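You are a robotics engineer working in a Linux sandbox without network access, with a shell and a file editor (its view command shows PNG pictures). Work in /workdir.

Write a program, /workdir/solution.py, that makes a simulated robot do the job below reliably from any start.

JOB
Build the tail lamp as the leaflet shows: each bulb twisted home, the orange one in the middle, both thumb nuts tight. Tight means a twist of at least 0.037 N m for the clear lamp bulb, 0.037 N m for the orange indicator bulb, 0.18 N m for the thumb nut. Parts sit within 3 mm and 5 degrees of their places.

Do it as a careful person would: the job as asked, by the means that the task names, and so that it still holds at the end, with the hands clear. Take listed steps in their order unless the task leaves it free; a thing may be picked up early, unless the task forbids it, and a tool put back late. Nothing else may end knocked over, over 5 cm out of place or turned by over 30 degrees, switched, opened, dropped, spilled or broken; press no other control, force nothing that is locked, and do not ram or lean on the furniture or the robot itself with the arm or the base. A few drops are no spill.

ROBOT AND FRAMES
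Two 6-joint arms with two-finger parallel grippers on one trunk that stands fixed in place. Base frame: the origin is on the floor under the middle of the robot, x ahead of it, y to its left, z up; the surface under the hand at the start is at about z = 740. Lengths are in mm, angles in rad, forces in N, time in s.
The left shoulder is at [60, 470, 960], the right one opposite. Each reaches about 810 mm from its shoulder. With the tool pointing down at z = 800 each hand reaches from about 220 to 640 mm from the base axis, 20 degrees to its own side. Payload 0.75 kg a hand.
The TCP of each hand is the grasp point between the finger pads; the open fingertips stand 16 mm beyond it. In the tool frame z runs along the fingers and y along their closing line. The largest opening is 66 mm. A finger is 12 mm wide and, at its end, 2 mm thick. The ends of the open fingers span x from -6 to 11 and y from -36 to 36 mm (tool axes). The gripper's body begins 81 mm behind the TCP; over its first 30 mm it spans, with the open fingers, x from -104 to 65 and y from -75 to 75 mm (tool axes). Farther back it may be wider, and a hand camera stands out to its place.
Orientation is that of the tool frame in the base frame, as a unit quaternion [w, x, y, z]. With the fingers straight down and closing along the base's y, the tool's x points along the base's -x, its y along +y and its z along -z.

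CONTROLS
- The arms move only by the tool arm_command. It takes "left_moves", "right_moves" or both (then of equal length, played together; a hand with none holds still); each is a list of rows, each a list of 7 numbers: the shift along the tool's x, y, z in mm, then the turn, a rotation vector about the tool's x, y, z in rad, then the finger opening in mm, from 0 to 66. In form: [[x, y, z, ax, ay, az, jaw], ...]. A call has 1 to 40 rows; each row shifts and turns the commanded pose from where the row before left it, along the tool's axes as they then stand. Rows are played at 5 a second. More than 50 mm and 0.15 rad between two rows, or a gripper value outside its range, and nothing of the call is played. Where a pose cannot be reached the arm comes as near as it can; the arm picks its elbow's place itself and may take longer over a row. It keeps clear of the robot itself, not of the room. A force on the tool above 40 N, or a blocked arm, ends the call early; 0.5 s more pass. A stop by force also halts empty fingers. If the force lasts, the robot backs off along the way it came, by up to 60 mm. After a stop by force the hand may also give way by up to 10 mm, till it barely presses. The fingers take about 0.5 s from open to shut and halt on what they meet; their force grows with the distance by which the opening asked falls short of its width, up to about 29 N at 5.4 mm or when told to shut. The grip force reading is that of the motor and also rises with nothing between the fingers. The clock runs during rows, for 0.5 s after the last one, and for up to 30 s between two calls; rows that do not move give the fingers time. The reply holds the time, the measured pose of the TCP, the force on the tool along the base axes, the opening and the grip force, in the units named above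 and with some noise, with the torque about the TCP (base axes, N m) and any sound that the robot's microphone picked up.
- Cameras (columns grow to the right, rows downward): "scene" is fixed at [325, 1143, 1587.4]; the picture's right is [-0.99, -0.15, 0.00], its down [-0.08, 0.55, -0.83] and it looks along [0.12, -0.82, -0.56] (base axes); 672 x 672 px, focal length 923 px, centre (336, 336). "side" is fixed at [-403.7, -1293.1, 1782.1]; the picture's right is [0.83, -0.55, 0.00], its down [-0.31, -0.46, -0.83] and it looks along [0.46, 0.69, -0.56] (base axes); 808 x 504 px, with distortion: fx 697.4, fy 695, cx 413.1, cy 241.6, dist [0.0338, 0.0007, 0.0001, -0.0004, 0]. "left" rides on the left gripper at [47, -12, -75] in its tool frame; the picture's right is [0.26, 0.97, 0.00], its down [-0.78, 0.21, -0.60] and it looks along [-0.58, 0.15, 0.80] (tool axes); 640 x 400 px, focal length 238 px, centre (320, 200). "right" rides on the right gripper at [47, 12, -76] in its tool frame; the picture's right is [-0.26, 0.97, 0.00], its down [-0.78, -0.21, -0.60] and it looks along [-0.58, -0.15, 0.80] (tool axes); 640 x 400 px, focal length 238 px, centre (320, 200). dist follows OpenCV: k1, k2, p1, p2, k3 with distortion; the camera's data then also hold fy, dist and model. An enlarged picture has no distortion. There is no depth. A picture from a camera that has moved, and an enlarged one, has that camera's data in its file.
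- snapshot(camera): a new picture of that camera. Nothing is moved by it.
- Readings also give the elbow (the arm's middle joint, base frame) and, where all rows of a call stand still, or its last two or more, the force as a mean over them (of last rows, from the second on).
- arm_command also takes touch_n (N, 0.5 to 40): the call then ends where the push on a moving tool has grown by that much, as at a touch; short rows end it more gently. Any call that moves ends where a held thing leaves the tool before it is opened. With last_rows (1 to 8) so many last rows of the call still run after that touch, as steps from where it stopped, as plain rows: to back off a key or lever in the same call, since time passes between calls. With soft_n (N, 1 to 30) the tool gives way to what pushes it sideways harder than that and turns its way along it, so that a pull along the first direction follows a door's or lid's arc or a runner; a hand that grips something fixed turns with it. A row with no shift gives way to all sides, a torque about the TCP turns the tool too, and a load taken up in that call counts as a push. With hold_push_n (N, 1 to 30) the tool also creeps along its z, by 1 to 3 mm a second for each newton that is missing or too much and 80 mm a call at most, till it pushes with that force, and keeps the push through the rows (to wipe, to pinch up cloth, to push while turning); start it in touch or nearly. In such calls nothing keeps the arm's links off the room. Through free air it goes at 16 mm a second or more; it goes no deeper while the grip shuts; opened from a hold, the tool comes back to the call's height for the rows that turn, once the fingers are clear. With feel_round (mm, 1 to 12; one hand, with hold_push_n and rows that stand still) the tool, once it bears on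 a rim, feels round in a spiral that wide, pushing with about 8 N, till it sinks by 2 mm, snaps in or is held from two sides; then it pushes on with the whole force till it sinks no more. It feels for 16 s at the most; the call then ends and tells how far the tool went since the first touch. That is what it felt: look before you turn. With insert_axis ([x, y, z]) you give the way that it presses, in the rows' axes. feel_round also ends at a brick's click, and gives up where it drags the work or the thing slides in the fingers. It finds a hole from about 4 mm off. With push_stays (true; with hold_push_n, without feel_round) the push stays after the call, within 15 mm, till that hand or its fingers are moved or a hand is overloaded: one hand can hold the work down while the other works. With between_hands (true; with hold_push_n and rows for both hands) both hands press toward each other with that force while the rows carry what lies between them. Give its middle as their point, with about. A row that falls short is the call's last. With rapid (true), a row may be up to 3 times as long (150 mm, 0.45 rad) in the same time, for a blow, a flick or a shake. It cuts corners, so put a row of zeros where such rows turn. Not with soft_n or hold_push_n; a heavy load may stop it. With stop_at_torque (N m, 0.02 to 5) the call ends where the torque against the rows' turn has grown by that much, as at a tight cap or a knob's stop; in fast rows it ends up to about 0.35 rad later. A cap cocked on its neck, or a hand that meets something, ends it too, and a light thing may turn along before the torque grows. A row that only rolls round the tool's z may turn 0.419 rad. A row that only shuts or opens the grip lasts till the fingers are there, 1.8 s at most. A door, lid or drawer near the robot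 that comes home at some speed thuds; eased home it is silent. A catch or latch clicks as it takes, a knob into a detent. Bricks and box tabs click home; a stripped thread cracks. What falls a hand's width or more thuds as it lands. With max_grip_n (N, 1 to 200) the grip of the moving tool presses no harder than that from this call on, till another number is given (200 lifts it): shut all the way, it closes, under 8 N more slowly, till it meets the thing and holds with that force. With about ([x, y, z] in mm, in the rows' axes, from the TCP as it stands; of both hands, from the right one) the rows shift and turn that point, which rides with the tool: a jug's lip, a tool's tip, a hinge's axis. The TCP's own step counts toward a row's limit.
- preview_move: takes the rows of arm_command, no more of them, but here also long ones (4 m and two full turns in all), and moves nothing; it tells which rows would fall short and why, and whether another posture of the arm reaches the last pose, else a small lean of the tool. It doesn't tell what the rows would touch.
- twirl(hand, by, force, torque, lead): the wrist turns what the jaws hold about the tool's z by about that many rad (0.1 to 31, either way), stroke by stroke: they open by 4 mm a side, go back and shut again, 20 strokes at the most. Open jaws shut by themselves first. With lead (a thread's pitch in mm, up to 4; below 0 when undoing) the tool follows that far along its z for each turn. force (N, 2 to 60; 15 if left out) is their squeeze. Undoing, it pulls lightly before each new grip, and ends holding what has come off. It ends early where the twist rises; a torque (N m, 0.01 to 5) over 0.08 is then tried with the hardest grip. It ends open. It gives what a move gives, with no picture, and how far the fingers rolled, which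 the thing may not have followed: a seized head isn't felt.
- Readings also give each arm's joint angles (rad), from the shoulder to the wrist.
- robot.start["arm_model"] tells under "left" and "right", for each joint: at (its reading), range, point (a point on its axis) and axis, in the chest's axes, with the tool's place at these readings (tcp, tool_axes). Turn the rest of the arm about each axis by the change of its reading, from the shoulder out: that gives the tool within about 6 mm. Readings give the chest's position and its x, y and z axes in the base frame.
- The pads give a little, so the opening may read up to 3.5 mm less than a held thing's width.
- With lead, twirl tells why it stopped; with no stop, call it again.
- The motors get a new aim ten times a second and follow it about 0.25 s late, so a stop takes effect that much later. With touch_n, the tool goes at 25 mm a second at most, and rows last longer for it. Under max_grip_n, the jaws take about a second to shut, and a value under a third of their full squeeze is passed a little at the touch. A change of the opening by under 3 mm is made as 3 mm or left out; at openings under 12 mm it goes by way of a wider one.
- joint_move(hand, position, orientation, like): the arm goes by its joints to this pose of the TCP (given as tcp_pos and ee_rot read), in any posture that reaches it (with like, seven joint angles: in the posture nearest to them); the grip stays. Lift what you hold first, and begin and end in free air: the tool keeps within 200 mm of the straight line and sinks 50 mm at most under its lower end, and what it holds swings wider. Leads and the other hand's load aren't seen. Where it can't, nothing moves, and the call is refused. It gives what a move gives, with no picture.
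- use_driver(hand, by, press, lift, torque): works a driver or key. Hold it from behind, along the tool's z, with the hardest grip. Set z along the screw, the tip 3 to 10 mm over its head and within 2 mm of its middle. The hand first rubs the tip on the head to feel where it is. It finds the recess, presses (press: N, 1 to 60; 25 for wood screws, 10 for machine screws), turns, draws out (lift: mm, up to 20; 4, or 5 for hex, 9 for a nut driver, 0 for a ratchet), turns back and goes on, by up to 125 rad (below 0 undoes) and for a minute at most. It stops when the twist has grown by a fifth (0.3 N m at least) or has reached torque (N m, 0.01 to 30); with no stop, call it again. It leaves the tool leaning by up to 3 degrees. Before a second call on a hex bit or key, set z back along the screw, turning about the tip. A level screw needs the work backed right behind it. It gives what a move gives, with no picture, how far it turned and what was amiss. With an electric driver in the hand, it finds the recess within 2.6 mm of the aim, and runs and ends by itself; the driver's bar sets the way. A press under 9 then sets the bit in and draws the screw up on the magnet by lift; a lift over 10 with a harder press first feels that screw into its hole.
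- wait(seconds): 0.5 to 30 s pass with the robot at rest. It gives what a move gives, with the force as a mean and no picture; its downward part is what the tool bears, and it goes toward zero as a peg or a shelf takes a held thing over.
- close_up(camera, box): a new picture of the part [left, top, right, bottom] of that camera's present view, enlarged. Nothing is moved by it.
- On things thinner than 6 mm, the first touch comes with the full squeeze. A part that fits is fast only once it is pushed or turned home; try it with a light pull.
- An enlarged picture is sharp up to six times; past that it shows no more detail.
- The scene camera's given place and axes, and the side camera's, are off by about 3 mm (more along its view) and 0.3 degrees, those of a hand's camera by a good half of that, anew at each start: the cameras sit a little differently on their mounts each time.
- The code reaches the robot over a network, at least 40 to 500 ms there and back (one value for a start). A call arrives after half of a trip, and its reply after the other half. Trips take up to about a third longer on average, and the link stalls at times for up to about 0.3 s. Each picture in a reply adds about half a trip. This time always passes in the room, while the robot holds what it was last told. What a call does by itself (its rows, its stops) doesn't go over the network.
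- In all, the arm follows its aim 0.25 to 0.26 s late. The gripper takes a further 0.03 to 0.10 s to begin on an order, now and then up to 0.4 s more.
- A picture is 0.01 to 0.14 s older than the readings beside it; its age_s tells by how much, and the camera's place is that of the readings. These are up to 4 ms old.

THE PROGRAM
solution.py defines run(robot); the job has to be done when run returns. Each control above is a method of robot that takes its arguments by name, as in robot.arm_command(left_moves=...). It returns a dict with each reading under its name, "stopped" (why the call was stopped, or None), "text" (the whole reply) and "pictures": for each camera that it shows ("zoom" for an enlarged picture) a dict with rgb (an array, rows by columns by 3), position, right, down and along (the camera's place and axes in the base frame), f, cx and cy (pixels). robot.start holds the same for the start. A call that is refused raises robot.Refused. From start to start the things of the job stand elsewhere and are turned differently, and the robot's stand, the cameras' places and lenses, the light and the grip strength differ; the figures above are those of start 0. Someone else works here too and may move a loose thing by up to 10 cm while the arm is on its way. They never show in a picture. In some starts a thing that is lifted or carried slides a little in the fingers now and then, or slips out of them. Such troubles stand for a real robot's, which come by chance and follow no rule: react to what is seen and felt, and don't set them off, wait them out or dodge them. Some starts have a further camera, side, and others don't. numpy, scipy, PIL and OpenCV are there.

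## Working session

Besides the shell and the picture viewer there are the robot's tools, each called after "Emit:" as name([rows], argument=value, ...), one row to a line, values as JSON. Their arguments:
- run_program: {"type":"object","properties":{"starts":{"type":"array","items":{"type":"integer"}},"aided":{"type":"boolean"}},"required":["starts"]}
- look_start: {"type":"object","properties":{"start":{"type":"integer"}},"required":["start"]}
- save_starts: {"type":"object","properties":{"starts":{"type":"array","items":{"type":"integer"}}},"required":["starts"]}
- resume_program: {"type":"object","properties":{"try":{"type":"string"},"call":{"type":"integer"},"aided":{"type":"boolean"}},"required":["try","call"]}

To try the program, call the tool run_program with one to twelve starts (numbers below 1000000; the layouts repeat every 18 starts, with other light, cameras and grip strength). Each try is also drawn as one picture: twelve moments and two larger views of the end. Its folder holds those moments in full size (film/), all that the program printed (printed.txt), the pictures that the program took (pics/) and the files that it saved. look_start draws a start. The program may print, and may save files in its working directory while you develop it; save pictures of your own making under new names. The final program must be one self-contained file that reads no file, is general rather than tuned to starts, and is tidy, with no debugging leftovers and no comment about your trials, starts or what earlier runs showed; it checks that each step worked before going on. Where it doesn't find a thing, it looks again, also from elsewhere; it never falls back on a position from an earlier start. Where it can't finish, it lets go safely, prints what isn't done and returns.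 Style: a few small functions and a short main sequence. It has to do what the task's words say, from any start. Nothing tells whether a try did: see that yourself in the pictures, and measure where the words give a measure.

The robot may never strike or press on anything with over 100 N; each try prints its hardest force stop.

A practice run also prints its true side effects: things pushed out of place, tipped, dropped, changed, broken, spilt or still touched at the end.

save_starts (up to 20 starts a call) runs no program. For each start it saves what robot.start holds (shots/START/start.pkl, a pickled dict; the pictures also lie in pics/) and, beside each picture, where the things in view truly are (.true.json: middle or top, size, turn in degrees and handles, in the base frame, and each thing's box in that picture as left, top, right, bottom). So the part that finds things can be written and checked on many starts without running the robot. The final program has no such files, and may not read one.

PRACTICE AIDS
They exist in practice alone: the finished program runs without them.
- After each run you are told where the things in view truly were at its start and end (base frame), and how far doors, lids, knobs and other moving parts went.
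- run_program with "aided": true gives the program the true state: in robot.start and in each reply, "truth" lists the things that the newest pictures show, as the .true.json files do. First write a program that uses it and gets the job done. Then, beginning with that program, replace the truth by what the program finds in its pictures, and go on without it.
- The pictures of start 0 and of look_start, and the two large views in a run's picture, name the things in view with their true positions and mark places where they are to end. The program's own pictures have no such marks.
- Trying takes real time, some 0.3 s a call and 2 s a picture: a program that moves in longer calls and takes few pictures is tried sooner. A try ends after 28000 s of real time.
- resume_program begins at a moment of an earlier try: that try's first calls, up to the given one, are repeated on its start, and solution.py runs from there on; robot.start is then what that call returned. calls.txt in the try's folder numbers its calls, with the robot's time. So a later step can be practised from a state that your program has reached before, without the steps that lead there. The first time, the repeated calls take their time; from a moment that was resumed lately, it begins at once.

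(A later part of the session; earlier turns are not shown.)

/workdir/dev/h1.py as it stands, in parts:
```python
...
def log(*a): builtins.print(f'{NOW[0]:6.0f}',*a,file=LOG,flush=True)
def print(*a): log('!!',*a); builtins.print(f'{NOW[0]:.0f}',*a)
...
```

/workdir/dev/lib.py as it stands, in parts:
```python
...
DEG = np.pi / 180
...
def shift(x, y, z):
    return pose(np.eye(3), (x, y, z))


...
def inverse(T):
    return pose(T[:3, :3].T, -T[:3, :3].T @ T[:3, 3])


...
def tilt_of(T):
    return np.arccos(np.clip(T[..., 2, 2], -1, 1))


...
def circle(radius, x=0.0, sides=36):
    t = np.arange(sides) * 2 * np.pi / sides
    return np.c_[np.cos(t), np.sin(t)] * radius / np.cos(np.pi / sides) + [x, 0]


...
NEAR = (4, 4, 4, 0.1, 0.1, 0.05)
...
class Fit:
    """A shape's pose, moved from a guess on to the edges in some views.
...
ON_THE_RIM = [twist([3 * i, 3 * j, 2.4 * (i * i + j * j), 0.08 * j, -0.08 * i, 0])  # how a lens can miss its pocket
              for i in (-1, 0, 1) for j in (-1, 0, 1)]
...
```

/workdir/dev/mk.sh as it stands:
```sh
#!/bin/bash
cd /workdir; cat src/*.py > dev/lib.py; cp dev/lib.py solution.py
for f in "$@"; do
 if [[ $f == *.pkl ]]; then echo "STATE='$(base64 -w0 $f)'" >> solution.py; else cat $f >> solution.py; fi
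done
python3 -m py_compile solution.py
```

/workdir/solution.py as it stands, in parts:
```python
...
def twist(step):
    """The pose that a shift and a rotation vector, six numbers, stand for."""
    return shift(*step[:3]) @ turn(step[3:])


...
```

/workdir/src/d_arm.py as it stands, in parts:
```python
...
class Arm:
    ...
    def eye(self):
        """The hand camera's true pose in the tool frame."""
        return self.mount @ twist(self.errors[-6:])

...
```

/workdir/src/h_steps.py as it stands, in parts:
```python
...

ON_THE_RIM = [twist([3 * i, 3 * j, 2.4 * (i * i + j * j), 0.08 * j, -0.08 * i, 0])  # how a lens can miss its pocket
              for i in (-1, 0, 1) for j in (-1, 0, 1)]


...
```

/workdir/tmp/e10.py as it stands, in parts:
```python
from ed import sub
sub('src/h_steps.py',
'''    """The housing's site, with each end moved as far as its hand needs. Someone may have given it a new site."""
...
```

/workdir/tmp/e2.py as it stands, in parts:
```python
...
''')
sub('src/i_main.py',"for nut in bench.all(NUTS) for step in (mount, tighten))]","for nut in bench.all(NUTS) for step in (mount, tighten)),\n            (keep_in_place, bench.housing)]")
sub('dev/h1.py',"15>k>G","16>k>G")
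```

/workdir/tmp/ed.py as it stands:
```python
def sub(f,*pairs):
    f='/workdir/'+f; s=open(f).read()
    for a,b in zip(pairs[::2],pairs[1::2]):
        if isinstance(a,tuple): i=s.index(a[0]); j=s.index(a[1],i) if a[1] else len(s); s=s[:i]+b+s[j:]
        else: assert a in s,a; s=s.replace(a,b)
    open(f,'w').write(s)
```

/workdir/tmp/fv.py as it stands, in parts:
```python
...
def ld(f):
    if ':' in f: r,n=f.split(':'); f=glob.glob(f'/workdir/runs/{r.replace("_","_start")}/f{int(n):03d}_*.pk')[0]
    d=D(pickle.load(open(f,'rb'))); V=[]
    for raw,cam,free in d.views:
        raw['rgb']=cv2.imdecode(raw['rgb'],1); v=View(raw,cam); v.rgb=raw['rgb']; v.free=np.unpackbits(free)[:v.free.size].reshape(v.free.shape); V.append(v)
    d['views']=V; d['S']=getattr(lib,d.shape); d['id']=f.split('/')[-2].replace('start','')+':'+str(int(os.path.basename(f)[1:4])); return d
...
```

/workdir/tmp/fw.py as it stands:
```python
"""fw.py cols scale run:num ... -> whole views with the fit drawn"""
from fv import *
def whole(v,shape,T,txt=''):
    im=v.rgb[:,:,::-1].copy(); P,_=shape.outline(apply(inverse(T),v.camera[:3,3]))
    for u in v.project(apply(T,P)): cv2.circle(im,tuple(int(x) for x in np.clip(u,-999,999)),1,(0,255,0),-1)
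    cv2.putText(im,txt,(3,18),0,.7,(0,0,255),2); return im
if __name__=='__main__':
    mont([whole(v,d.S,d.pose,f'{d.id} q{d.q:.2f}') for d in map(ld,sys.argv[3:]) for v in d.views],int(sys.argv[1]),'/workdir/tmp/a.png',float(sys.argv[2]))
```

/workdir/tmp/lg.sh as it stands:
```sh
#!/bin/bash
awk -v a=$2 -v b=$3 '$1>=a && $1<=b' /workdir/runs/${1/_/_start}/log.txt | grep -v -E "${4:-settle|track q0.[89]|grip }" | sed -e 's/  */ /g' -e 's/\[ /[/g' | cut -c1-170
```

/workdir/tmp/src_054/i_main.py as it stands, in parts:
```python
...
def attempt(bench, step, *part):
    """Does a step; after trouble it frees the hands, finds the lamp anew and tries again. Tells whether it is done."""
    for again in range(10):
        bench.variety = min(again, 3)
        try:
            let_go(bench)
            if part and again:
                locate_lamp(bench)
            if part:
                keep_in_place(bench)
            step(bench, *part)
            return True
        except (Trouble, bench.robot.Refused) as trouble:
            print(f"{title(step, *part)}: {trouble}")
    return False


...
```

```bash
cd /workdir/tmp; python3 fw.py 2 1 058_625932:43 058_625932:42 058_625932:50 058_625932:54; cd ..; tmp/lg.sh 058_564668 1380 2400
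```

```text
 1391 sits orange lens q0.80 n622 at [398.3 30.3 755.1] d [-0.8 0.7 -1.1 -0. 0.1 0.1] #69
 1391 home True [0.8 -0. -0.8] t0
 1393 == 9 mount the clear lens (call 679) 228MB
 1399 cand LENSES [528.5 309.3] 0.46/0.86 0.02/0.18 0.02/0.17 #70
 1403 plan left q [-0.5 0.9 1.4 0.4 0.8 -1.3] lean 18.0 None
 1407 pick clear lens q0.80 n320 at [528.3 309.6 739. ] d [-0. 0.4 -0.5 0. 0.1 0.1] #71
 1418 refit_load clear lens q0.62 n205 at [527.1 312.9 762.1] d [3.5 0.2 -0.8 -0.8 -2. -0.1] #72
 1425 refit_load clear lens q0.55 n184 at [397.5 -36.3 811.2] d [0.2 -0.4 -2.3 -0.1 1.7 -0.3] #73
 1447 shove 4x [-0.9 -0.4] [0.6 -1.1 -1.4 0.3] Fz -1.2
 1464 sits clear lens q0.34 n260 at [399.6 -37.3 754.6] d [-0.3 4.5 -1.4 4. -0.6 1. ] #75
 1464 !! mount the clear lens: the clear lens is not seen where it should be
 1506 fallen clear lens False q0.36 n416 at [398.7 -37.9 769.1] t6 #77
 1531 fallen clear lens False q0.34 n245 at [395.9 -38.3 771.5] t3 #78
 1599 fallen clear lens False q0.41 n180 at [395.6 -35.7 771.6] t3 #79
 1599 confirm q0.33 n254 at [395.8 -36.5 771.8] t5 #80
 1655 fallen clear lens False q0.27 n281 at [328.3 48.2 820.6] t17 #81
 1655 confirm q0.31 n238 at [393.3 -39.3 768.7] t3 #82
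 1689 fallen clear lens False q0.40 n288 at [395.4 -38.1 771.5] t3 #83
 1689 confirm q0.33 n255 at [396.6 -38.2 771.5] t6 #84
 1704 fallen clear lens False q0.38 n204 at [396.2 -38.2 771. ] t3 #85
 1751 fallen clear lens False q0.31 n294 at [398.1 -196.2 759.6] t86 #86
 1751 confirm q0.30 n235 at [397. -38.5 771.6] t6 #87
 1815 ~~ None right hand OOR: row 7 (row 7: the arm would meet the robot's body; short by 4.0 mm and 0.0 rad)
 1918 fallen clear lens False q0.22 n132 at [726.4 120.8 772.3] t97 #88
 1954 fallen clear lens False q0.27 n159 at [182.7 1.1 759.9] t100 #89
 1996 fallen clear lens False q0.30 n243 at [224.7 -75.8 822.3] t84 #90
 1996 confirm q0.34 n267 at [395.8 -36. 771.7] t1 #91
 2032 fallen clear lens True q0.29 n206 at [224.6 -201.7 767.4] t82 #92
 2032 confirm q0.46 n356 at [394.7 -36.6 768.9] t8 #93
 2032 home False [-0.6 -0.6 -0.7] t8
 2032 plan right q [0.9 1.1 0.9 -0. 1.2 -0.6] lean 17.0 None
 2036 pick clear lens q0.37 n149 at [394.4 -38.9 755.4] d [-0.5 0.3 0.2 0. 0.1 -0.4] #94
 2036 !! mount the clear lens: the clear lens is not seen where it should be
 2108 fallen clear lens True q0.54 n627 at [391.6 -30.5 775.6] t1 #96
 2108 confirm q0.52 n387 at [391. -30.1 775.3] t0 #97
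 2108 home False [-4.4 7.3 5.7] t0
 2108 plan right q [0.9 1. 1. 0.1 1. -0.7] lean 9.0 None
 2114 pick clear lens q0.79 n314 at [391.3 -30. 761.6] d [0.1 -0.3 0.1 0. 0.1 0. ] #98
 2128 refit_load clear lens q0.60 n200 at [389.5 -30. 786. ] d [2.5 1.4 -0.9 0.7 -1.7 0.4] #99
 2133 refit_load clear lens q0.64 n213 at [393.2 -40.5 812.9] d [0.4 1.4 -0. -0.2 -0. -0.3] #100
 2153 shove 3x [-1.1 -0.4] [1.3 1.2 -1.3 0.2] Fz -2.3
 2169 track q0.61 n69 d [4.2 -0.7 0.2 -0. -0.1 -2. ] #101
 2169 sits clear lens q0.60 n471 at [392. -41.2 756. ] d [3.9 -3.2 0.2 -0.1 0.8 -0.9] #102
 2169 home True [-0.1 0.2 -0.1] t1
 2171 == 10 mount the bezel (call 1020) 228MB
 2190 cand BEZELS [539.3 62.3] 0.57/0.83 0.20/0.52 0.17/0.44 #103
 2207 sits red lens q0.83 n651 at [397.5 94.5 755.4] d [-0.4 -4.1 -0.4 -0.3 0.1 1.4] #105
 2207 home True [-0.2 0.5 -0.6] t0
 2217 sits orange lens q0.79 n608 at [395.4 26.6 755.2] d [-0.3 0.9 -0.9 0. 0.1 0.1] #107
 2217 home True [0.9 0.3 -0.8] t0
 2228 sits clear lens q0.55 n421 at [392.9 -41.2 754.8] d [-0.4 1.6 -1.4 0.9 0.3 -0.1] #109
 2228 home True [1.3 -0.1 -1.2] t1
 2228 plan left q [-0.8 1.2 0.7 0.3 1.1 -1. ] lean 18.0 None
 2235 pick bezel q0.90 n308 at [539.4 62.6 739.3] d [0.3 -0.2 -0.2 0.1 0.1 -0.2] #110
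 2247 refit_load bezel q0.90 n209 at [537.1 65.5 763.5] d [0.6 -0.1 0.6 0.1 0.5 0.1] #111
 2253 refit_load bezel q0.92 n213 at [397.6 24.5 816.4] d [-0.1 -0. 0. -0. -0. 0.2] #112
 2269 lower 4x [0. 0.6 0. 0. -0.1 0.2] Fz 2.3 q [-1. 0.9 1.2 0.4 0.9 -1.1]
 2279 track q0.78 n129 d [1.1 0.5 -0.3 0. 0.1 0. ] #113
 2279 sits bezel q0.73 n225 at [395.3 25.5 761. ] d [1.1 0.6 -0.8 -0.3 0.2 -0.1] #114
 2279 home True [0.1 -0. -0.6] t0
 2281 == 11 mount the nut (call 1078) 228MB
 2296 cand NUTS [283.9 -26.1] 0.90/0.93 0.02/0.11 0.01/0.03 #115
 2301 plan left q [-1.2 1. 1.1 0.1 0.9 -0.1] lean 9.0 None
 2320 pick nut q0.87 n77 at [283.9 -25.4 739.9] d [-0.6 0.4 -0.1 -0. 0. 1.1] #116
 2332 refit_load nut q0.91 n52 at [283.1 -23.2 762.8] d [0.4 -0.3 -0.8 -1.7 0.7 -0.1] #117
 2337 refit_load nut q0.88 n50 at [403.6 156.4 817. ] d [0.3 0.4 0. 0. -0.1 0. ] #118
 2342 stud q0.92 n54 d [-1.3 -0.2] #119
 2357 lower 5x [-0.4 -0.2 0.5 0. 0.2 -0.1] Fz -1.3 q [-0.8 0.8 1.4 0.3 1. -1.4]
 2384 track q0.74 n156 d [-0.2 -0.1 -0.7 0. -0.1 0.2] #121
 2384 sits nut q0.92 n153 at [400.1 160.1 777.8] d [0.4 -1.3 0.2 -0.4 -0.8 0.4] #122
 2384 home True [-0.6 -0.6 1. ] t1
 2386 == 12 tighten the nut (call 1130) 228MB
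 2386 range left [-0.7 0.8 1.4 0. 1. -2.7] 5.4 lean 0.0
```

View /workdir/tmp/a.png

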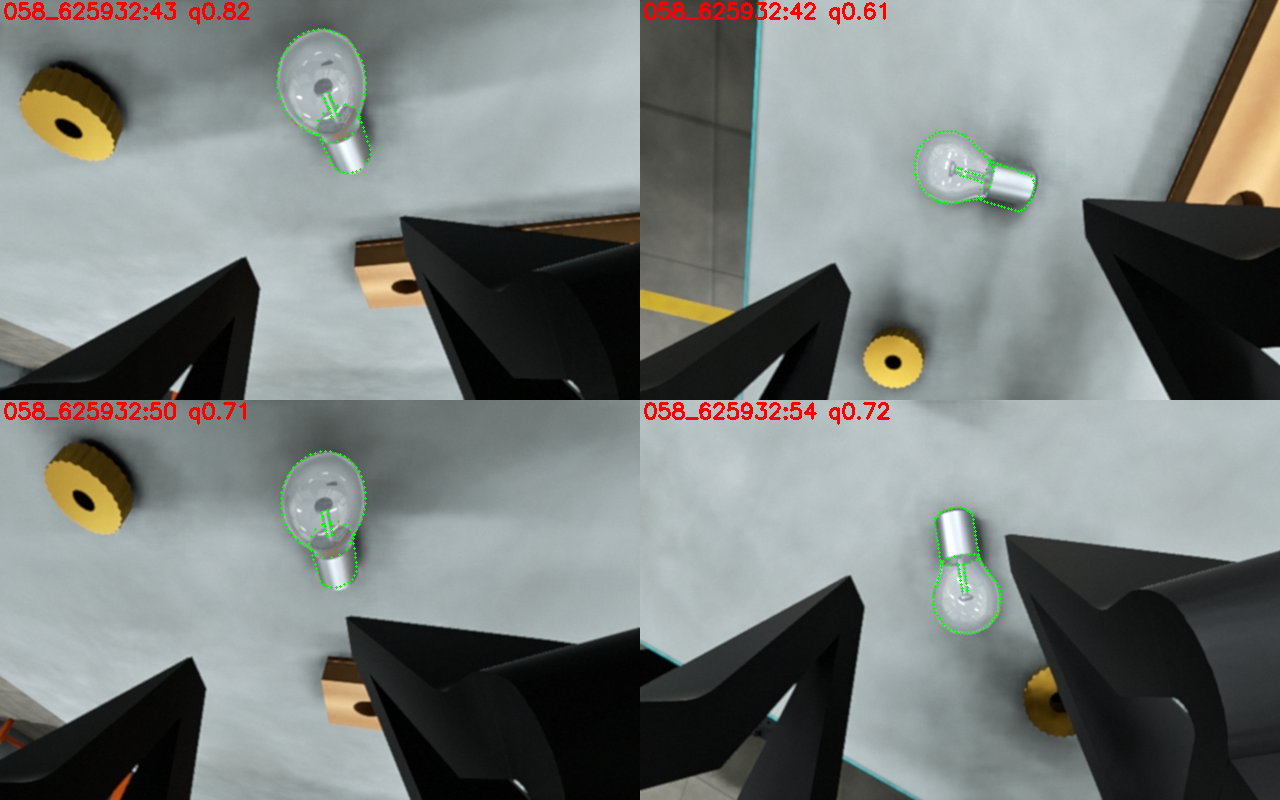

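```bash
cd /workdir/tmp; python3 fw.py 2 1 058_564668:75 058_564668:93 058_564668:94; cd ..; tmp/lg.sh 058_757813 1020 1180; tmp/lg.sh 058_757813 1660 2400
```

```text
 1024 plan left q [-0.9 1. 1.3 -0.9 0.9 1.7] lean 36.0 None
 1029 pick clear bulb q0.77 n80 at [259.4 0.1 753. ] d [0.3 0. 0.4 0.1 -0.1 -0. ] #47
 1040 refit_load clear bulb q0.70 n46 at [256.6 -0.9 779.8] d [-0.1 0.7 -2.1 -2.1 0.8 -1. ] #48
 1048 refit_load clear bulb q0.64 n45 at [378.5 87.8 817.8] d [-0.3 0.1 -0.6 -0.8 13.7 0.3] #49
 1048 bring housing q0.95 n125 at [365.7 24.6 740. ] d [0.2 -0. -0.2 0. -0. 0.1] #50
 1077 lower 16x [-1.5 0.2 -10.6 -0.1 -0.1 0. ] Fz 8.2 q [-0.5 1. 1.5 -1.3 1.1 -0.7]
 1077 !! mount the clear bulb: the clear bulb does not go into its socket
 1099 lower 6x [0.6 -0.5 1.3 -0.3 -0.4 -0.2] Fz 4.9 q [-0.8 0.9 1.4 -0.4 1. 2.1]
 1151 fallen clear bulb True q0.67 n235 at [289.6 104.6 751.5] t79 #52
 1151 confirm q0.61 n143 at [289.9 104.8 750.9] t81 #53
 1151 plan left q [-0.7 1. 1.4 -0.6 1.2 2.2] lean 39.0 None
 1160 pick clear bulb q0.70 n74 at [295.5 107.3 753.1] d [0.2 -0.5 0.6 1.2 -0.1 -0.2] #54
 1170 refit_load clear bulb q0.72 n47 at [294.1 108.3 781.1] d [-0.7 1. -0.9 -0.8 -0.2 -0.4] #55
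 1178 refit_load clear bulb q0.63 n42 at [373.8 89.6 814.3] d [0.4 -0.2 -0.4 -0.5 0.8 -0.2] #56
 1178 bring housing q0.94 n113 at [365.2 24.5 740. ] d [-0.2 0.1 -0.1 -0. 0. 0. ] #57
 1661 refit_load bezel q0.90 n222 at [362.6 28.5 821.2] d [-0.3 -0.2 0.5 0. -0. 0.1] #95
 1674 lower 2x [0.4 1.6 -0.1 0.3 -0.2 0.2] Fz 2.3 q [1.1 1. 1. -0.3 1.1 1.4]
 1684 track q0.68 n126 d [-0.8 -0. -0.3 0. -0.1 0.1] #96
 1684 sits bezel q0.68 n223 at [359.6 26. 761.5] d [-0.6 0.6 -1.1 -1.6 0.2 0.1] #97
 1684 home True [-0.6 0.3 -0.9] t2
 1686 == 11 mount the nut (call 832) 229MB
 1692 cand NUTS [408.5 -257.8] 0.91/0.94 0.03/0.14 0.01/0.04 #98
 1699 plan right q [0.5 0.8 1.5 0. 1. -0. ] lean 9.0 None
 1704 pick nut q0.75 n65 at [408.3 -257.7 739.9] d [-0.1 0.2 -0.1 -0. 0. 0.6] #99
 1712 !! mount the nut: the fingers closed to 0.0 mm on what should be the nut
 1755 cand NUTS [399. -315.8] 0.27/0.67 0.08/0.33 0.02/0.09 #101
 1760 cand NUTS [544.8 -259.3] 0.00/0.02 0.00/0.01 0.00/0.01 #102
 1764 cand NUTS [443.2 -102.8] 0.00/0.01 0.00/0.01 0.00/0.01 #103
 1769 cand NUTS [376.8 -187.3] 0.61/0.77 0.13/0.37 0.08/0.35 #104
 1773 cand NUTS [334.5 -270. ] 0.05/0.20 0.03/0.19 0.02/0.10 #105
 1778 cand NUTS [399. -316.4] 0.69/0.79 0.04/0.13 0.03/0.13 #106
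 1783 plan right q [0.4 0.7 1.7 0.1 0.9 0.1] lean 9.0 None
 1791 pick nut q0.71 n62 at [398.7 -315.8 739.9] d [-0.1 0.6 -0.1 -0. 0. -0.4] #107
 1799 refit_load nut q0.86 n49 at [396.3 -317.4 767.9] d [-0.4 0.4 0.3 1.8 0.4 -0.2] #108
 1805 refit_load nut q0.87 n50 at [334. -106.3 802.1] d [0.2 1.7 -0.3 0. -0.1 -0. ] #109
 1810 stud q0.90 n47 d [-0.4 0.1] #110
 1832 lower 6x [-0.4 0.3 -0.2 0. -0.1 0.2] Fz 2.6 q [0.9 0.9 1.3 -0. 1.1 -0.2]
 1844 track q0.67 n102 d [-0.1 0.5 -0.2 -0. -0.1 -0.1] #111
 1844 sits nut q0.95 n144 at [336. -106.3 777.4] d [0.3 0.5 -0.4 -0.2 -0.2 -0.4] #112
 1844 home True [0.3 0.4 -0.1] t0
 1846 == 12 tighten the nut (call 914) 229MB
 1846 range right [0.9 0.8 1.4 0. 0.9 -2.7] 5.4 lean 0.0
 1876 centred nut q0.87 n76 at [336. -105.7 776.1] d [1. -0.1 6.1 0. 0.2 -79.8] #113
 1899 centred nut q0.89 n67 at [335.8 -106.3 777.2] d [-0.2 -0.6 1.1 0. -0. 1.1] #114
 1926 stroke 22 17 17 15 9 -16 | 17(w25.9 g28.8) -8 [-1.1 -2.2 0.6]
 1926 centred nut q0.81 n67 at [336. -107. 776.4] d [0.1 -0.7 -0.8 0. 0. -1.5] #115
 1952 stroke | 19(w27.0 g29.0) -7 [-2.8 -4.6 1.1]
 1952 centred nut q0.79 n71 at [335.8 -106.5 775. ] d [-0.2 0.5 -1.4 -0. 0. 0.8] #116
 1984 stroke | 11(w25.9 g29.2) -17 [-1.7 -1.5 0.6]
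 1984 centred nut q0.85 n71 at [335.8 -106.6 774. ] d [0.1 -0.2 -1. 0. 0. -1.7] #117
 2009 stroke | 11(w27.0 g29.2) -10 [-1.8 -4.1 0.9]
 2009 centred nut q0.80 n72 at [335.6 -106.2 772.7] d [-0.3 0.4 -1.3 0. 0. 2.1] #118
 2039 stroke | 18(w25.9 g29.0) -7 [-0.2 0.6 0.9]
 2039 centred nut q0.86 n70 at [335.4 -107. 772.1] d [-0.1 -0.7 -0.6 0. -0. -0.6] #119
 2065 stroke | 15(w27.0 g29.5) -11 [-3.5 -3.1 0.3]
 2065 centred nut q0.77 n66 at [335.6 -107.2 770.8] d [0.2 -0.2 -1.3 -0. 0. 0.1] #120
 2092 stroke | 13(w25.9 g29.4) -11 [-2.7 -1.7 0.2]
 2092 centred nut q0.81 n68 at [334.6 -107.3 770. ] d [-1. -0.2 -0.8 -0. -0. 0.1] #121
 2115 stroke | 13(w27.0 g28.8) 16 20 17 -17 [-1. -2.5 0. ]
 2115 centred nut q0.83 n75 at [334.8 -107.2 769.9] d [0.1 0.2 -0.2 0. -0. -0.2] #122
 2131 stroke | 19(w26.2 g28.9) 19 22 22 -16 [-0.9 -1.2 0.7]
 2131 centred nut q0.83 n71 at [334.9 -107.3 769.9] d [0.2 -0.1 0. -0. 0. 0.2] #123
 2145 stroke | 25(w26.5 g28.8) 33 34 30 -21 [-2.4 -2.6 -0.2]
 2145 centred nut q0.83 n72 at [334.6 -107.3 769.7] d [-0.3 0.1 -0.1 -0. 0. -0. ] #124
 2159 stroke | 26(w25.9 g28.7) 39 37 31 -18 [-5.2 -3.4 -0. ]
 2159 centred nut q0.77 n66 at [333.2 -106.6 769.8] d [-1.5 0.7 0. 0. 0. 0.1] #125
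 2176 stroke | 10(w26.2 g29.1) 42 44 38 -10 [4. -3. 0.]
 2198 track q0.76 n148 d [-0.8 1.2 -0.2 -0. -0. -0.5] #126
 2198 sits nut q0.97 n153 at [333.5 -106.9 770. ] d [0.1 -0.4 0.3 -0.5 0. 0.1] #127
 2198 home True [0.4 0.1 0.3] t1
 2200 == 13 mount the nut (call 1083) 229MB
 2203 cand NUTS [377.1 -187.3] 0.90/0.93 0.10/0.28 0.02/0.13 #128
 2208 plan right q [1. 0.8 1.7 -0.9 0.8 2.2] lean 36.0 None
 2218 pick nut q0.89 n77 at [376.3 -186.6 739.9] d [-1. 0.2 -0.1 -0. 0. -0.2] #129
 2227 refit_load nut q0.87 n48 at [376. -185.2 769.9] d [-1.4 -0.6 -0.8 1. 0.8 0.3] #130
 2235 refit_load nut q0.89 n49 at [383.6 157.3 800.5] d [-0.2 1.4 0.9 -0.3 0.1 -0.1] #131
 2240 stud q0.00 n0 d [0. 0.] #132
 2240 !! mount the nut: the stud is not seen where it should be
 2259 lower 11x [-0.6 -0.1 -0.1 0.1 0.1 -0.1] Fz -0.6 q [1.1 1.1 1.1 0.9 0.6 -1.4]
 2289 track q0.79 n174 d [-0.2 -0.1 -0.1 0. 0. 0. ] #133
 2324 fallen nut True q0.96 n234 at [258. 106.9 746.9] t2 #134
 2324 confirm q0.96 n159 at [257.9 107. 747.4] t2 #135
 2324 plan left q [-1. 0.8 1.5 -0.1 0.9 -0.8] lean 8.0 None
 2331 pick nut q0.77 n67 at [257.4 107. 740.2] d [-0.6 -0.2 -0.1 -0. -0. -0. ] #136
 2341 refit_load nut q0.89 n51 at [257.5 109.2 766.3] d [0.8 0.1 -1.1 -0.8 0. 0.1] #137
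 2346 refit_load nut q0.86 n50 at [383.2 156.4 820.2] d [0.2 0.3 -0.5 -0.1 0.4 -0. ] #138
 2350 stud q0.70 n37 d [-0.4 0.3] #139
 2362 lower 4x [0.5 0.2 0.1 0.1 -0.1 -0.1] Fz 2.7 q [-0.7 0.8 1.4 -0.1 1. -1.2]
 2375 track q0.72 n39 d [16.7 222.4 0.9 0.2 0.1 10.6] #140
 2388 track q0.59 n97 d [-0. -0.1 -0. -0. -0. 0.1] #141
 2388 sits nut q0.96 n160 at [383.7 158.5 778.1] d [0.4 0.9 0.2 1. -0.2 -0.3] #142
 2388 home True [-0.7 0.6 0.2] t1
 2390 == 14 tighten the nut (call 1179) 229MB
 2390 range left [-0.8 0.8 1.5 0. 0.9 -2.7] 3.0 lean 0.0
```

View /workdir/tmp/a.png

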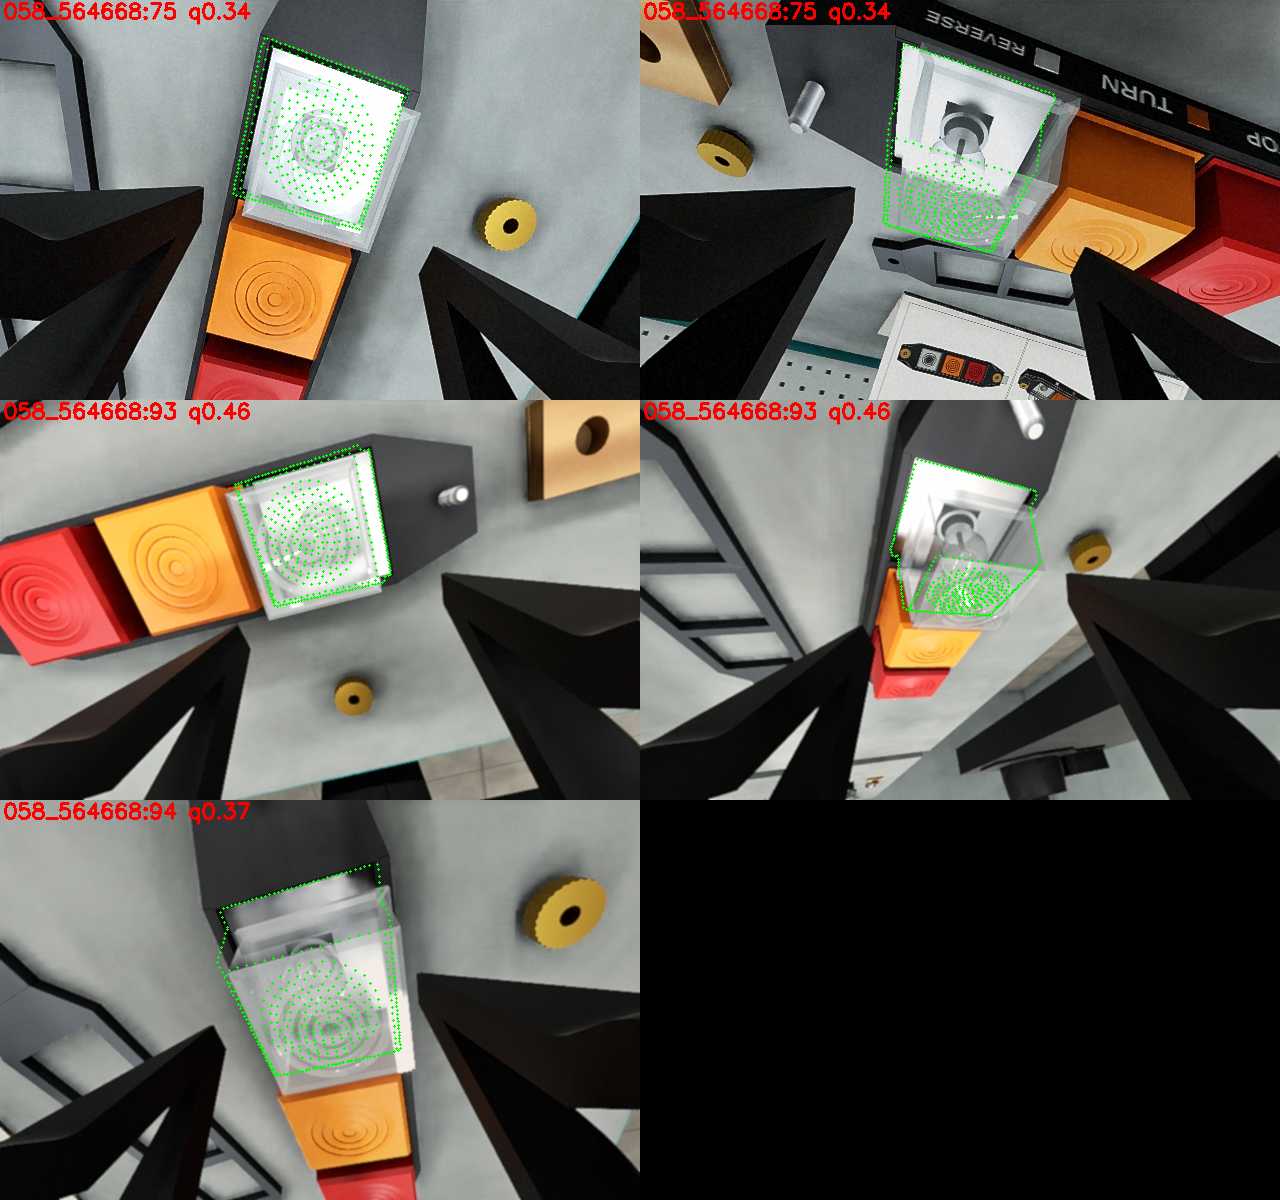

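```bash
cd /workdir/tmp; cat reg.py; cat fw.py; ls ../runs/05[348]_*/f*_sits_LENS.pk | wc -l; nproc; free -m
```

```text
from fv import *
import collections
R=collections.defaultdict(list)
for f in files(sys.argv[1]):
    d=ld(f); g=Fit(d.S,d.views,d.guess,*d.opts[0],**d.opts[1]); R[os.path.basename(f)[5:-3]+str(len(d.views))].append((d.q,g.quality,np.linalg.norm(dv(d.pose,g.pose)[:3])))
for k,v in sorted(R.items()): v=np.array(v); print(k.ljust(22),len(v),'old %.2f %.2f new %.2f %.2f moved %.1f %.1f'%(v[:,0].min(),v[:,0].mean(),v[:,1].min(),v[:,1].mean(),np.median(v[:,2]),v[:,2].max()))
"""fw.py cols scale run:num ... -> whole views with the fit drawn"""
from fv import *
def whole(v,shape,T,txt=''):
    im=v.rgb[:,:,::-1].copy(); P,_=shape.outline(apply(inverse(T),v.camera[:3,3]))
    for u in v.project(apply(T,P)): cv2.circle(im,tuple(int(x) for x in np.clip(u,-999,999)),1,(0,255,0),-1)
    cv2.putText(im,txt,(3,18),0,.7,(0,0,255),2); return im
if __name__=='__main__':
    mont([whole(v,d.S,d.pose,f'{d.id} q{d.q:.2f}') for d in map(ld,sys.argv[3:]) for v in d.views],int(sys.argv[1]),'/workdir/tmp/a.png',float(sys.argv[2]))
204
2
               total        used        free      shared  buff/cache   available
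Mem:            3984         397        3071          13         793        3587
Swap:              0           0           0
```

```bash
cd /workdir/tmp; cat fv.py; cat > rimtest.py <<'E'
from fv import *
import glob,time
def nice(v): return np.round(v,1)
rows=[]
for f in sorted(glob.glob('../runs/05[348]_*/f*_sits_LENS.pk')):
    d=ld(f)
    # home is not stored: take the guess when it is level and at home height, else reconstruct from the known offsets
    G=d.guess; home=None
    for T in [np.eye(4),shift(0,0,4),*ON_THE_RIM]:
        H=G@inverse(T)
        if tilt_of(H)<0.02 and abs(H[2,3]-756)<1.6: home=H; break
    if home is None: print('no home',f); continue
    extra=[home@shift(x,y,5.5) for x,y in circle(7,sides=8)]
    fits=[Fit(d.S,d.views,T,NEAR,3) for T in extra]
    b=max(fits,key=lambda g:g.quality)
    off=(d.pose-home)[:3,3]
    if b.quality>d.q-0.02 and np.linalg.norm((b.pose-d.pose)[:3,3])>1.5 or d.q<0.55:
        print(f[8:],'old %.2f'%d.q,nice(off),'t%.0f'%(tilt_of(d.pose)/DEG),'| new %.2f'%b.quality,nice((b.pose-home)[:3,3]),'t%.0f'%(tilt_of(b.pose)/DEG),flush=True)
E
time python3 rimtest.py
```

```text
"""fv.py cols crop run:num ...  -> tmp/a.png"""
import sys,pickle,glob,os; sys.path[:0]=['/workdir/dev','/workdir/tmp']
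import lib; from lib import *; from mont import mont
np.set_printoptions(precision=1,suppress=True,linewidth=200)
def dv(A,B): return untwist(inverse(A)@B)*[1,1,1,57.3,57.3,57.3]
class D(dict): __getattr__=dict.get
def ld(f):
    if ':' in f: r,n=f.split(':'); f=glob.glob(f'/workdir/runs/{r.replace("_","_start")}/f{int(n):03d}_*.pk')[0]
    d=D(pickle.load(open(f,'rb'))); V=[]
    for raw,cam,free in d.views:
        raw['rgb']=cv2.imdecode(raw['rgb'],1); v=View(raw,cam); v.rgb=raw['rgb']; v.free=np.unpackbits(free)[:v.free.size].reshape(v.free.shape); V.append(v)
    d['views']=V; d['S']=getattr(lib,d.shape); d['id']=f.split('/')[-2].replace('start','')+':'+str(int(os.path.basename(f)[1:4])); return d
def draw(v,shape,T,size=320,txt='',margin=1.35,dots=True):
    P,N=shape.outline(apply(inverse(T),v.camera[:3,3])); U=v.project(apply(T,P)); Uc=np.clip(U,0,v.free.shape[::-1]); c=(Uc.min(0)+Uc.max(0))/2; sc=size/(np.ptp(Uc,axis=0).max()*margin)
    im=v.rgb[:,:,::-1].copy(); im[v.free<.5]=im[v.free<.5]*.7+[50,0,0]
    M=np.c_[np.eye(2)*sc,size/2-c*sc]; im=cv2.warpAffine(im,M,(size,size),flags=cv2.INTER_CUBIC)
    for u in (U*sc+M[:,2])[:len(U)*dots]:
        if np.abs(u).max()<5000: cv2.circle(im,tuple(int(round(x)) for x in u),1,(0,255,0),-1)
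    cv2.putText(im,txt,(3,14),0,.5,(0,255,255),1); return im
def files(pat): return sorted(glob.glob('/workdir/runs/'+pat+'.pk'))
if __name__=='__main__':
    mont([draw(v,d.S,d.pose,int(sys.argv[2]),f'{d.id} q{d.q:.2f}') for d in map(ld,sys.argv[3:]) for v in d.views],int(sys.argv[1]),'/workdir/tmp/a.png')
053_start257704/f075_sits_LENS.pk old 0.51 [ 0.1  0.2 -0.4] t0 | new 0.29 [-5.6 -7.6  5.3] t4
053_start346729/f092_sits_LENS.pk old 0.51 [-0.2  0.4 -0.8] t1 | new 0.37 [-6.7 -2.2  3.4] t4
053_start413432/f074_sits_LENS.pk old 0.53 [-0.4 -2.3 -0.5] t2 | new 0.36 [-6.4 -0.5  5. ] t1
053_start683970/f075_sits_LENS.pk old 0.51 [-0.8  0.2 -1.5] t2 | new 0.30 [-2.1  7.5  4.8] t3
053_start683970/f082_sits_LENS.pk old 0.50 [-1.1  0.1 -1.4] t2 | new 0.29 [-1.6  7.   3.2] t4
054_start118378/f076_sits_LENS.pk old 0.51 [ 0.8  0.1 -0.8] t1 | new 0.31 [-6.4  1.7  5.5] t1
054_start118378/f083_sits_LENS.pk old 0.55 [ 0.1 -0.1 -0.3] t0 | new 0.39 [-4.1  0.9  2.6] t2
054_start118378/f093_sits_LENS.pk old 0.52 [ 0.7  0.2 -0.5] t1 | new 0.30 [-5.1  1.3  3.2] t0
054_start118378/f108_sits_LENS.pk old 0.51 [-0.3 -0.4 -0.5] t0 | new 0.34 [-6.3  1.3  5.4] t1
054_start237144/f082_sits_LENS.pk old 0.52 [ 0.7  0.4 -0.6] t1 | new 0.40 [-3.3 -2.3  3. ] t3
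054_start648309/f093_sits_LENS.pk old 0.47 [ 0.   0.4 -0.6] t1 | new 0.35 [-4.8  0.9  3.3] t2
054_start655903/f074_sits_LENS.pk old 0.55 [ 0.8 -3.9  1.3] t5 | new 0.47 [-5.1 -0.6  3.8] t1
054_start756151/f085_sits_LENS.pk old 0.53 [ 0.5 -0.6 -0.6] t1 | new 0.37 [-8.3 -2.2  5. ] t2
058_start564668/f075_sits_LENS.pk old 0.34 [ 4.2  0.5 -1.4] t4 | new 0.52 [-3.5  8.1  4.9] t1
058_start564668/f109_sits_LENS.pk old 0.55 [ 1.3 -0.1 -1.2] t1 | new 0.33 [6.  0.9 3.6] t2
058_start625932/f092_sits_LENS.pk old 0.47 [-0.4  0.2 -0.9] t2 | new 0.30 [-5.5  0.8  4.1] t2
058_start652440/f087_sits_LENS.pk old 0.53 [ 0.5  0.5 -1.1] t1 | new 0.33 [-5.5 -2.5  3.3] t1
058_start700127/f080_sits_LENS.pk old 0.48 [ 0.2  0.7 -0.6] t1 | new 0.31 [-6.3 -2.1  3.8] t3
058_start757813/f092_sits_LENS.pk old 0.52 [ 0.1  1.3 -1.1] t1 | new 0.32 [-3.2 -6.8  6.6] t1
058_start902807/f085_sits_LENS.pk old 0.51 [ 0.5  1.3 -0.9] t1 | new 0.35 [-6.6  1.3  5.7] t1
real	1m5.546s
user	0m57.387s
sys	0m0.456s
```

```bash
cd /workdir; python3 - <<'E'
import glob,re,numpy as np
for f in sorted(glob.glob('runs/058_*/log.txt')):
    txt=open(f).read(); out=[]
    for sec in txt.split('== ')[1:]:
        if 'tighten' not in sec.split('\n')[0]: continue
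        st=[l for l in sec.split('\n') if ' stroke ' in l]
        first=st[0].split('stroke')[1].split('|')[0].split()
        idle=np.median([int(x) for x in first[:5]])
        peaks=[]
        for l in st[-4:]:
            s=re.sub(r'\(.*?\)','',l.split('|')[-1].split('[')[0]).split()
            peaks.append(max(int(x) for x in s)-idle)
        g=re.findall(r'g([\d.]+)\)',sec)[-1]
        out.append(('N' if 'nut' in sec.split('\n')[0] else 'b')+str([int(p) for p in peaks[-3:]]).replace(' ','')+(f'g{float(g):.0f}' if 'nut' in sec.split('\n')[0] else ''))
    print(f[14:20],' '.join(out))
E
tmp/lg.sh 058_655903 1640 1990; tmp/lg.sh 058_360664 560 900 'settle|track|grip|stroke|centred'
```

```text
180777 b[4,31,35] b[-3,34,35] b[14,40,40] N[12,40,41]g32 N[9,28,30]g32
360664 b[3,27,24] b[12,28,33] b[11,23,34] N[13,24,22]g23 N[4,21,22]g22
461805 b[5,44,45] b[17,41,43] b[-8,34,36] N[8,26,26]g26 N[11,25,29]g26
564668 b[7,37,27] b[-2,30,28] b[6,42,40] N[2,28,29]g33 N[8,22,52]g33
625932 b[7,35,35] b[5,20,34] b[4,29,27] N[16,34,31]g33 N[7,21,34]g33
652440 b[-1,33,32] b[3,35,29] b[6,23,36] N[15,40,42]g33 N[18,21,35]g33
655903 b[5,28,25] b[2,29,27] b[3,26,31] N[4,22,40]g33 N[4,24,41]g33
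700127 b[0,25,24] b[5,25,41] b[8,37,26] N[10,27,36]g29 N[10,32,29]g29
739107 b[8,25,36] b[16,29,37] b[4,28,27] N[20,30,34]g22 N[2,25,26]g22
757813 b[5,41,29] b[2,27,30] b[0,27,32] N[17,22,27]g29 N[16,48,42]g29
850626 b[8,26,28] b[5,30,24] b[1,30,25] N[8,21,48]g33 N[9,22,40]g34
902807 b[3,28,32] b[3,24,24] b[-3,21,35] N[4,25,29]g32 N[13,45,56]g32
 1652 sits red lens q0.85 n663 at [489. 137.2 755.7] d [-0.2 -0.2 -0.7 0.1 -0.2 -0.1] #81
 1652 home True [-0.2 -0.1 -0.6] t0
 1662 sits orange lens q0.77 n599 at [492. 70.4 755.7] d [-0.9 -0. -0.7 0.2 0.9 0.1] #83
 1662 home True [-0.1 0.8 -0.5] t1
 1671 sits clear lens q0.69 n543 at [494.8 1.2 755.3] d [0.7 -0.4 -0.9 -0.8 -0.6 -0.3] #85
 1671 home True [-0. -0.2 -1. ] t1
 1671 plan left q [-0.4 1.2 0.8 0.1 0.9 -0.2] lean 18.0 None
 1678 pick bezel q0.94 n324 at [639.1 225.8 740.1] d [0.4 0.1 0.1 -0. -0.1 -0. ] #86
 1691 refit_load bezel q0.90 n197 at [636.2 227.2 757.9] d [0.3 -0.5 -0.4 -0.5 -0. -0. ] #87
 1698 refit_load bezel q0.91 n198 at [496. 69.9 818.8] d [-0.2 0.6 0. -0. 0. -0. ] #88
 1709 lower 3x [0. -0.1 0.2 0.2 0.1 -0.2] Fz 1.4 q [-0.8 1. 1. 0.3 0.9 -0.9]
 1719 track q0.76 n141 d [0.1 0.5 -0.4 0. 0. -0.1] #89
 1719 sits bezel q0.69 n193 at [492.3 69.4 762. ] d [-0.2 0.4 -0.3 3.9 -0.1 -0.2] #90
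 1719 home False [-0.2 0.3 0.1] t4
 1719 !! mount the bezel: the bezel does not sit in its place
 1769 fallen bezel True q0.54 n764 at [492.7 68.7 765.8] t0 #92
 1769 confirm q0.67 n179 at [492.4 69.4 765. ] t0 #93
 1769 home True [0. 0.3 -0.5] t0
 1771 == 11 mount the nut (call 843) 227MB
 1777 cand NUTS [382.4 15.7] 0.90/0.93 0.02/0.09 0.01/0.04 #94
 1781 plan left q [-1. 1.1 1. 0. 0.9 0. ] lean 9.0 None
 1787 pick nut q0.93 n82 at [381.8 15.8 739.9] d [-0.4 -0.4 -0.1 -0. 0. 0.5] #95
 1799 refit_load nut q0.91 n52 at [381.8 18.5 763.2] d [1. 0.7 -0.9 1.3 0. 0.2] #96
 1805 refit_load nut q0.89 n51 at [488.9 201.2 820.9] d [0.6 -0.5 -0. -0.2 0.1 0. ] #97
 1810 stud q0.88 n50 d [-0.6 -0.5] #98
 1827 lower 5x [0.4 -0.4 0.1 -0. -0.4 -0.1] Fz 3.2 q [-0.6 0.9 1.3 0.2 0.9 -1.2]
 1840 track q0.57 n34 d [-0.2 1.1 -0. 0. -0. 0.8] #99
 1856 sits nut q0.96 n160 at [486.4 203.7 777.2] d [0.2 -0.5 -0.2 0.9 -0.6 0.2] #101
 1856 home True [-0. -0.5 -0. ] t1
 1858 == 12 tighten the nut (call 892) 227MB
 1858 range left [-0.6 0.9 1.2 0. 1.1 -2.7] 5.4 lean 0.0
 1890 centred nut q0.85 n70 at [486. 203.6 777.2] d [0.7 -0.4 7.5 0. 0.2 87.3] #102
 1917 centred nut q0.89 n74 at [485.9 204. 777.2] d [-0.1 0.5 0. -0. -0. -0.4] #103
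 1948 stroke 8 17 10 9 11 -8 | 16(w25.9 g32.9) -9 [-3.8 2.6 -0.4]
 1948 centred nut q0.88 n74 at [486.9 204. 776.4] d [1. -0. -0.8 0. -0. 1.8] #104
 1977 stroke | 11(w26.8 g33.0) -6 [-1.7 0.9 -0.1]
 1977 centred nut q0.89 n72 at [486.5 204.1 775.5] d [-0.4 0.2 -1. 0. 0. -0.1] #105
 566 lower 7x [-0.9 -0. -0.4 -0.1 -0.1 0. ] Fz 0.2 q [1.3 0.9 1.5 -1. 1. 2. ]
 578 sits clear bulb q0.78 n153 at [335.3 -88.3 780. ] d [-0.3 0.2 -1.4 0.8 0.1 0.2] #19
 578 home True [0.2 0. -0.9] t1
 580 == 2 tighten the clear bulb (call 233) 229MB
 580 range right [1. 0.8 1.3 -0. 1. -2.7] 5.4 lean 0.0
 722 sits clear bulb q0.67 n132 at [335.2 -87.3 779.8] d [0. -0.1 -0.4 -0. 0.6 0.4] #26
 722 home True [0.1 0.1 -0.4] t1
 724 == 3 mount the orange bulb (call 314) 229MB
 728 cand BULBS [250.5 -272.3] 0.36/0.59 0.11/0.32 0.03/0.14 #27
 733 plan right q [0.6 0.6 2. 0.4 0.8 -1.1] lean 0.0 [271.5 -175. 80. ]
 739 pick orange bulb q0.77 n88 at [250.9 -272.5 753.1] d [-0.1 0.4 0.1 -4.8 -2. 0.9] #28
 764 refit_load orange bulb q0.64 n40 at [243.1 -270. 773.1] d [0.2 1.1 -2.1 -0.6 -16.5 -0.4] #29
 775 lower 5x [1.9 1.6 -0.5 0.7 -0.4 -0.2] Fz 3.5 q [0.8 0.7 1.8 0.4 0.8 -1.7]
 784 cand BULBS [268.2 -168.2] 0.49/0.75 0.10/0.25 0.09/0.34 #30
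 788 plan right q [0.6 0.8 1.9 1. 0.9 0.8] lean 41.0 None
 796 pick orange bulb q0.83 n88 at [268.8 -167.8 753. ] d [-0.1 0.8 0. -2.1 -0.4 0.4] #31
 807 refit_load orange bulb q0.73 n68 at [266.1 -168.3 779.2] d [0.5 -0.1 -1.3 1.5 -0.5 0.7] #32
 816 refit_load orange bulb q0.75 n63 at [313.5 -27. 807.5] d [0.8 -2.8 -0.2 -0.5 1.3 -0.2] #33
 816 bring housing q0.88 n100 at [309.1 -24.4 739.9] d [0.4 0.1 -0.2 -0. 0. 0.1] #34
 839 lower 13x [-2.1 0.1 0.2 -0.1 0.3 0.2] Fz 3.5 q [0.8 0.9 1.4 0.9 0.9 -2.1]
 852 sits orange bulb q0.71 n138 at [310.2 -24.1 780.5] d [-0.2 -1.2 -0.3 0.3 0.5 -0.3] #36
 852 home True [-0. 0.2 -0.4] t1
 854 == 4 tighten the orange bulb (call 395) 229MB
 854 range right [1.1 1. 1.1 -0. 1.1 0.2] 2.5 lean 0.0
```

```bash
cd /workdir/tmp; cp -r ../src src_058; cat > e12.py <<'E'
from ed import *
sub('src/h_steps.py',
'''ON_THE_RIM = [twist([3 * i, 3 * j, 2.4 * (i * i + j * j), 0.08 * j, -0.08 * i, 0])  # how a lens can miss its pocket
              for i in (-1, 0, 1) for j in (-1, 0, 1)]
''',
'''# How a lens can miss its pocket: tipped on the rim, or flat on top of it.
ON_THE_RIM = [*(twist([3 * i, 3 * j, 2.4 * (i * i + j * j), 0.08 * j, -0.08 * i, 0])
                for i in (-1, 0, 1) for j in (-1, 0, 1)),
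              *(shift(x, y, 5.5) for x, y in circle(7, sides=8))]
''')
sub('src/i_main.py','except (Trouble, bench.robot.Refused) as trouble:','except (Trouble, ValueError, bench.robot.Refused) as trouble:')
E
python3 e12.py; cd ..; diff -r src tmp/src_058; dev/mk.sh; wc -l solution.py; awk 'length>120' solution.py; grep -n -i -E "open\(|pickle|truth|import |debug|TODO" solution.py; python3 -m pyflakes solution.py 2>&1 | head; md5sum solution.py
```

```text
diff -r src/h_steps.py tmp/src_058/h_steps.py
3,6c3,4
< # How a lens can miss its pocket: tipped on the rim, or flat on top of it.
< ON_THE_RIM = [*(twist([3 * i, 3 * j, 2.4 * (i * i + j * j), 0.08 * j, -0.08 * i, 0])
<                 for i in (-1, 0, 1) for j in (-1, 0, 1)),
<               *(shift(x, y, 5.5) for x, y in circle(7, sides=8))]
---
> ON_THE_RIM = [twist([3 * i, 3 * j, 2.4 * (i * i + j * j), 0.08 * j, -0.08 * i, 0])  # how a lens can miss its pocket
>               for i in (-1, 0, 1) for j in (-1, 0, 1)]
diff -r src/i_main.py tmp/src_058/i_main.py
29c29
<         except (Trouble, ValueError, bench.robot.Refused) as trouble:
---
>         except (Trouble, bench.robot.Refused) as trouble:
1799 solution.py
7:import functools
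8:import itertools
10:import cv2
11:import numpy as np
12:from scipy import fft
13:from scipy.spatial.transform import Rotation
python3.13: No module named pyflakes
d9561dedc314054162a23deb2d0b20ed  solution.py
```

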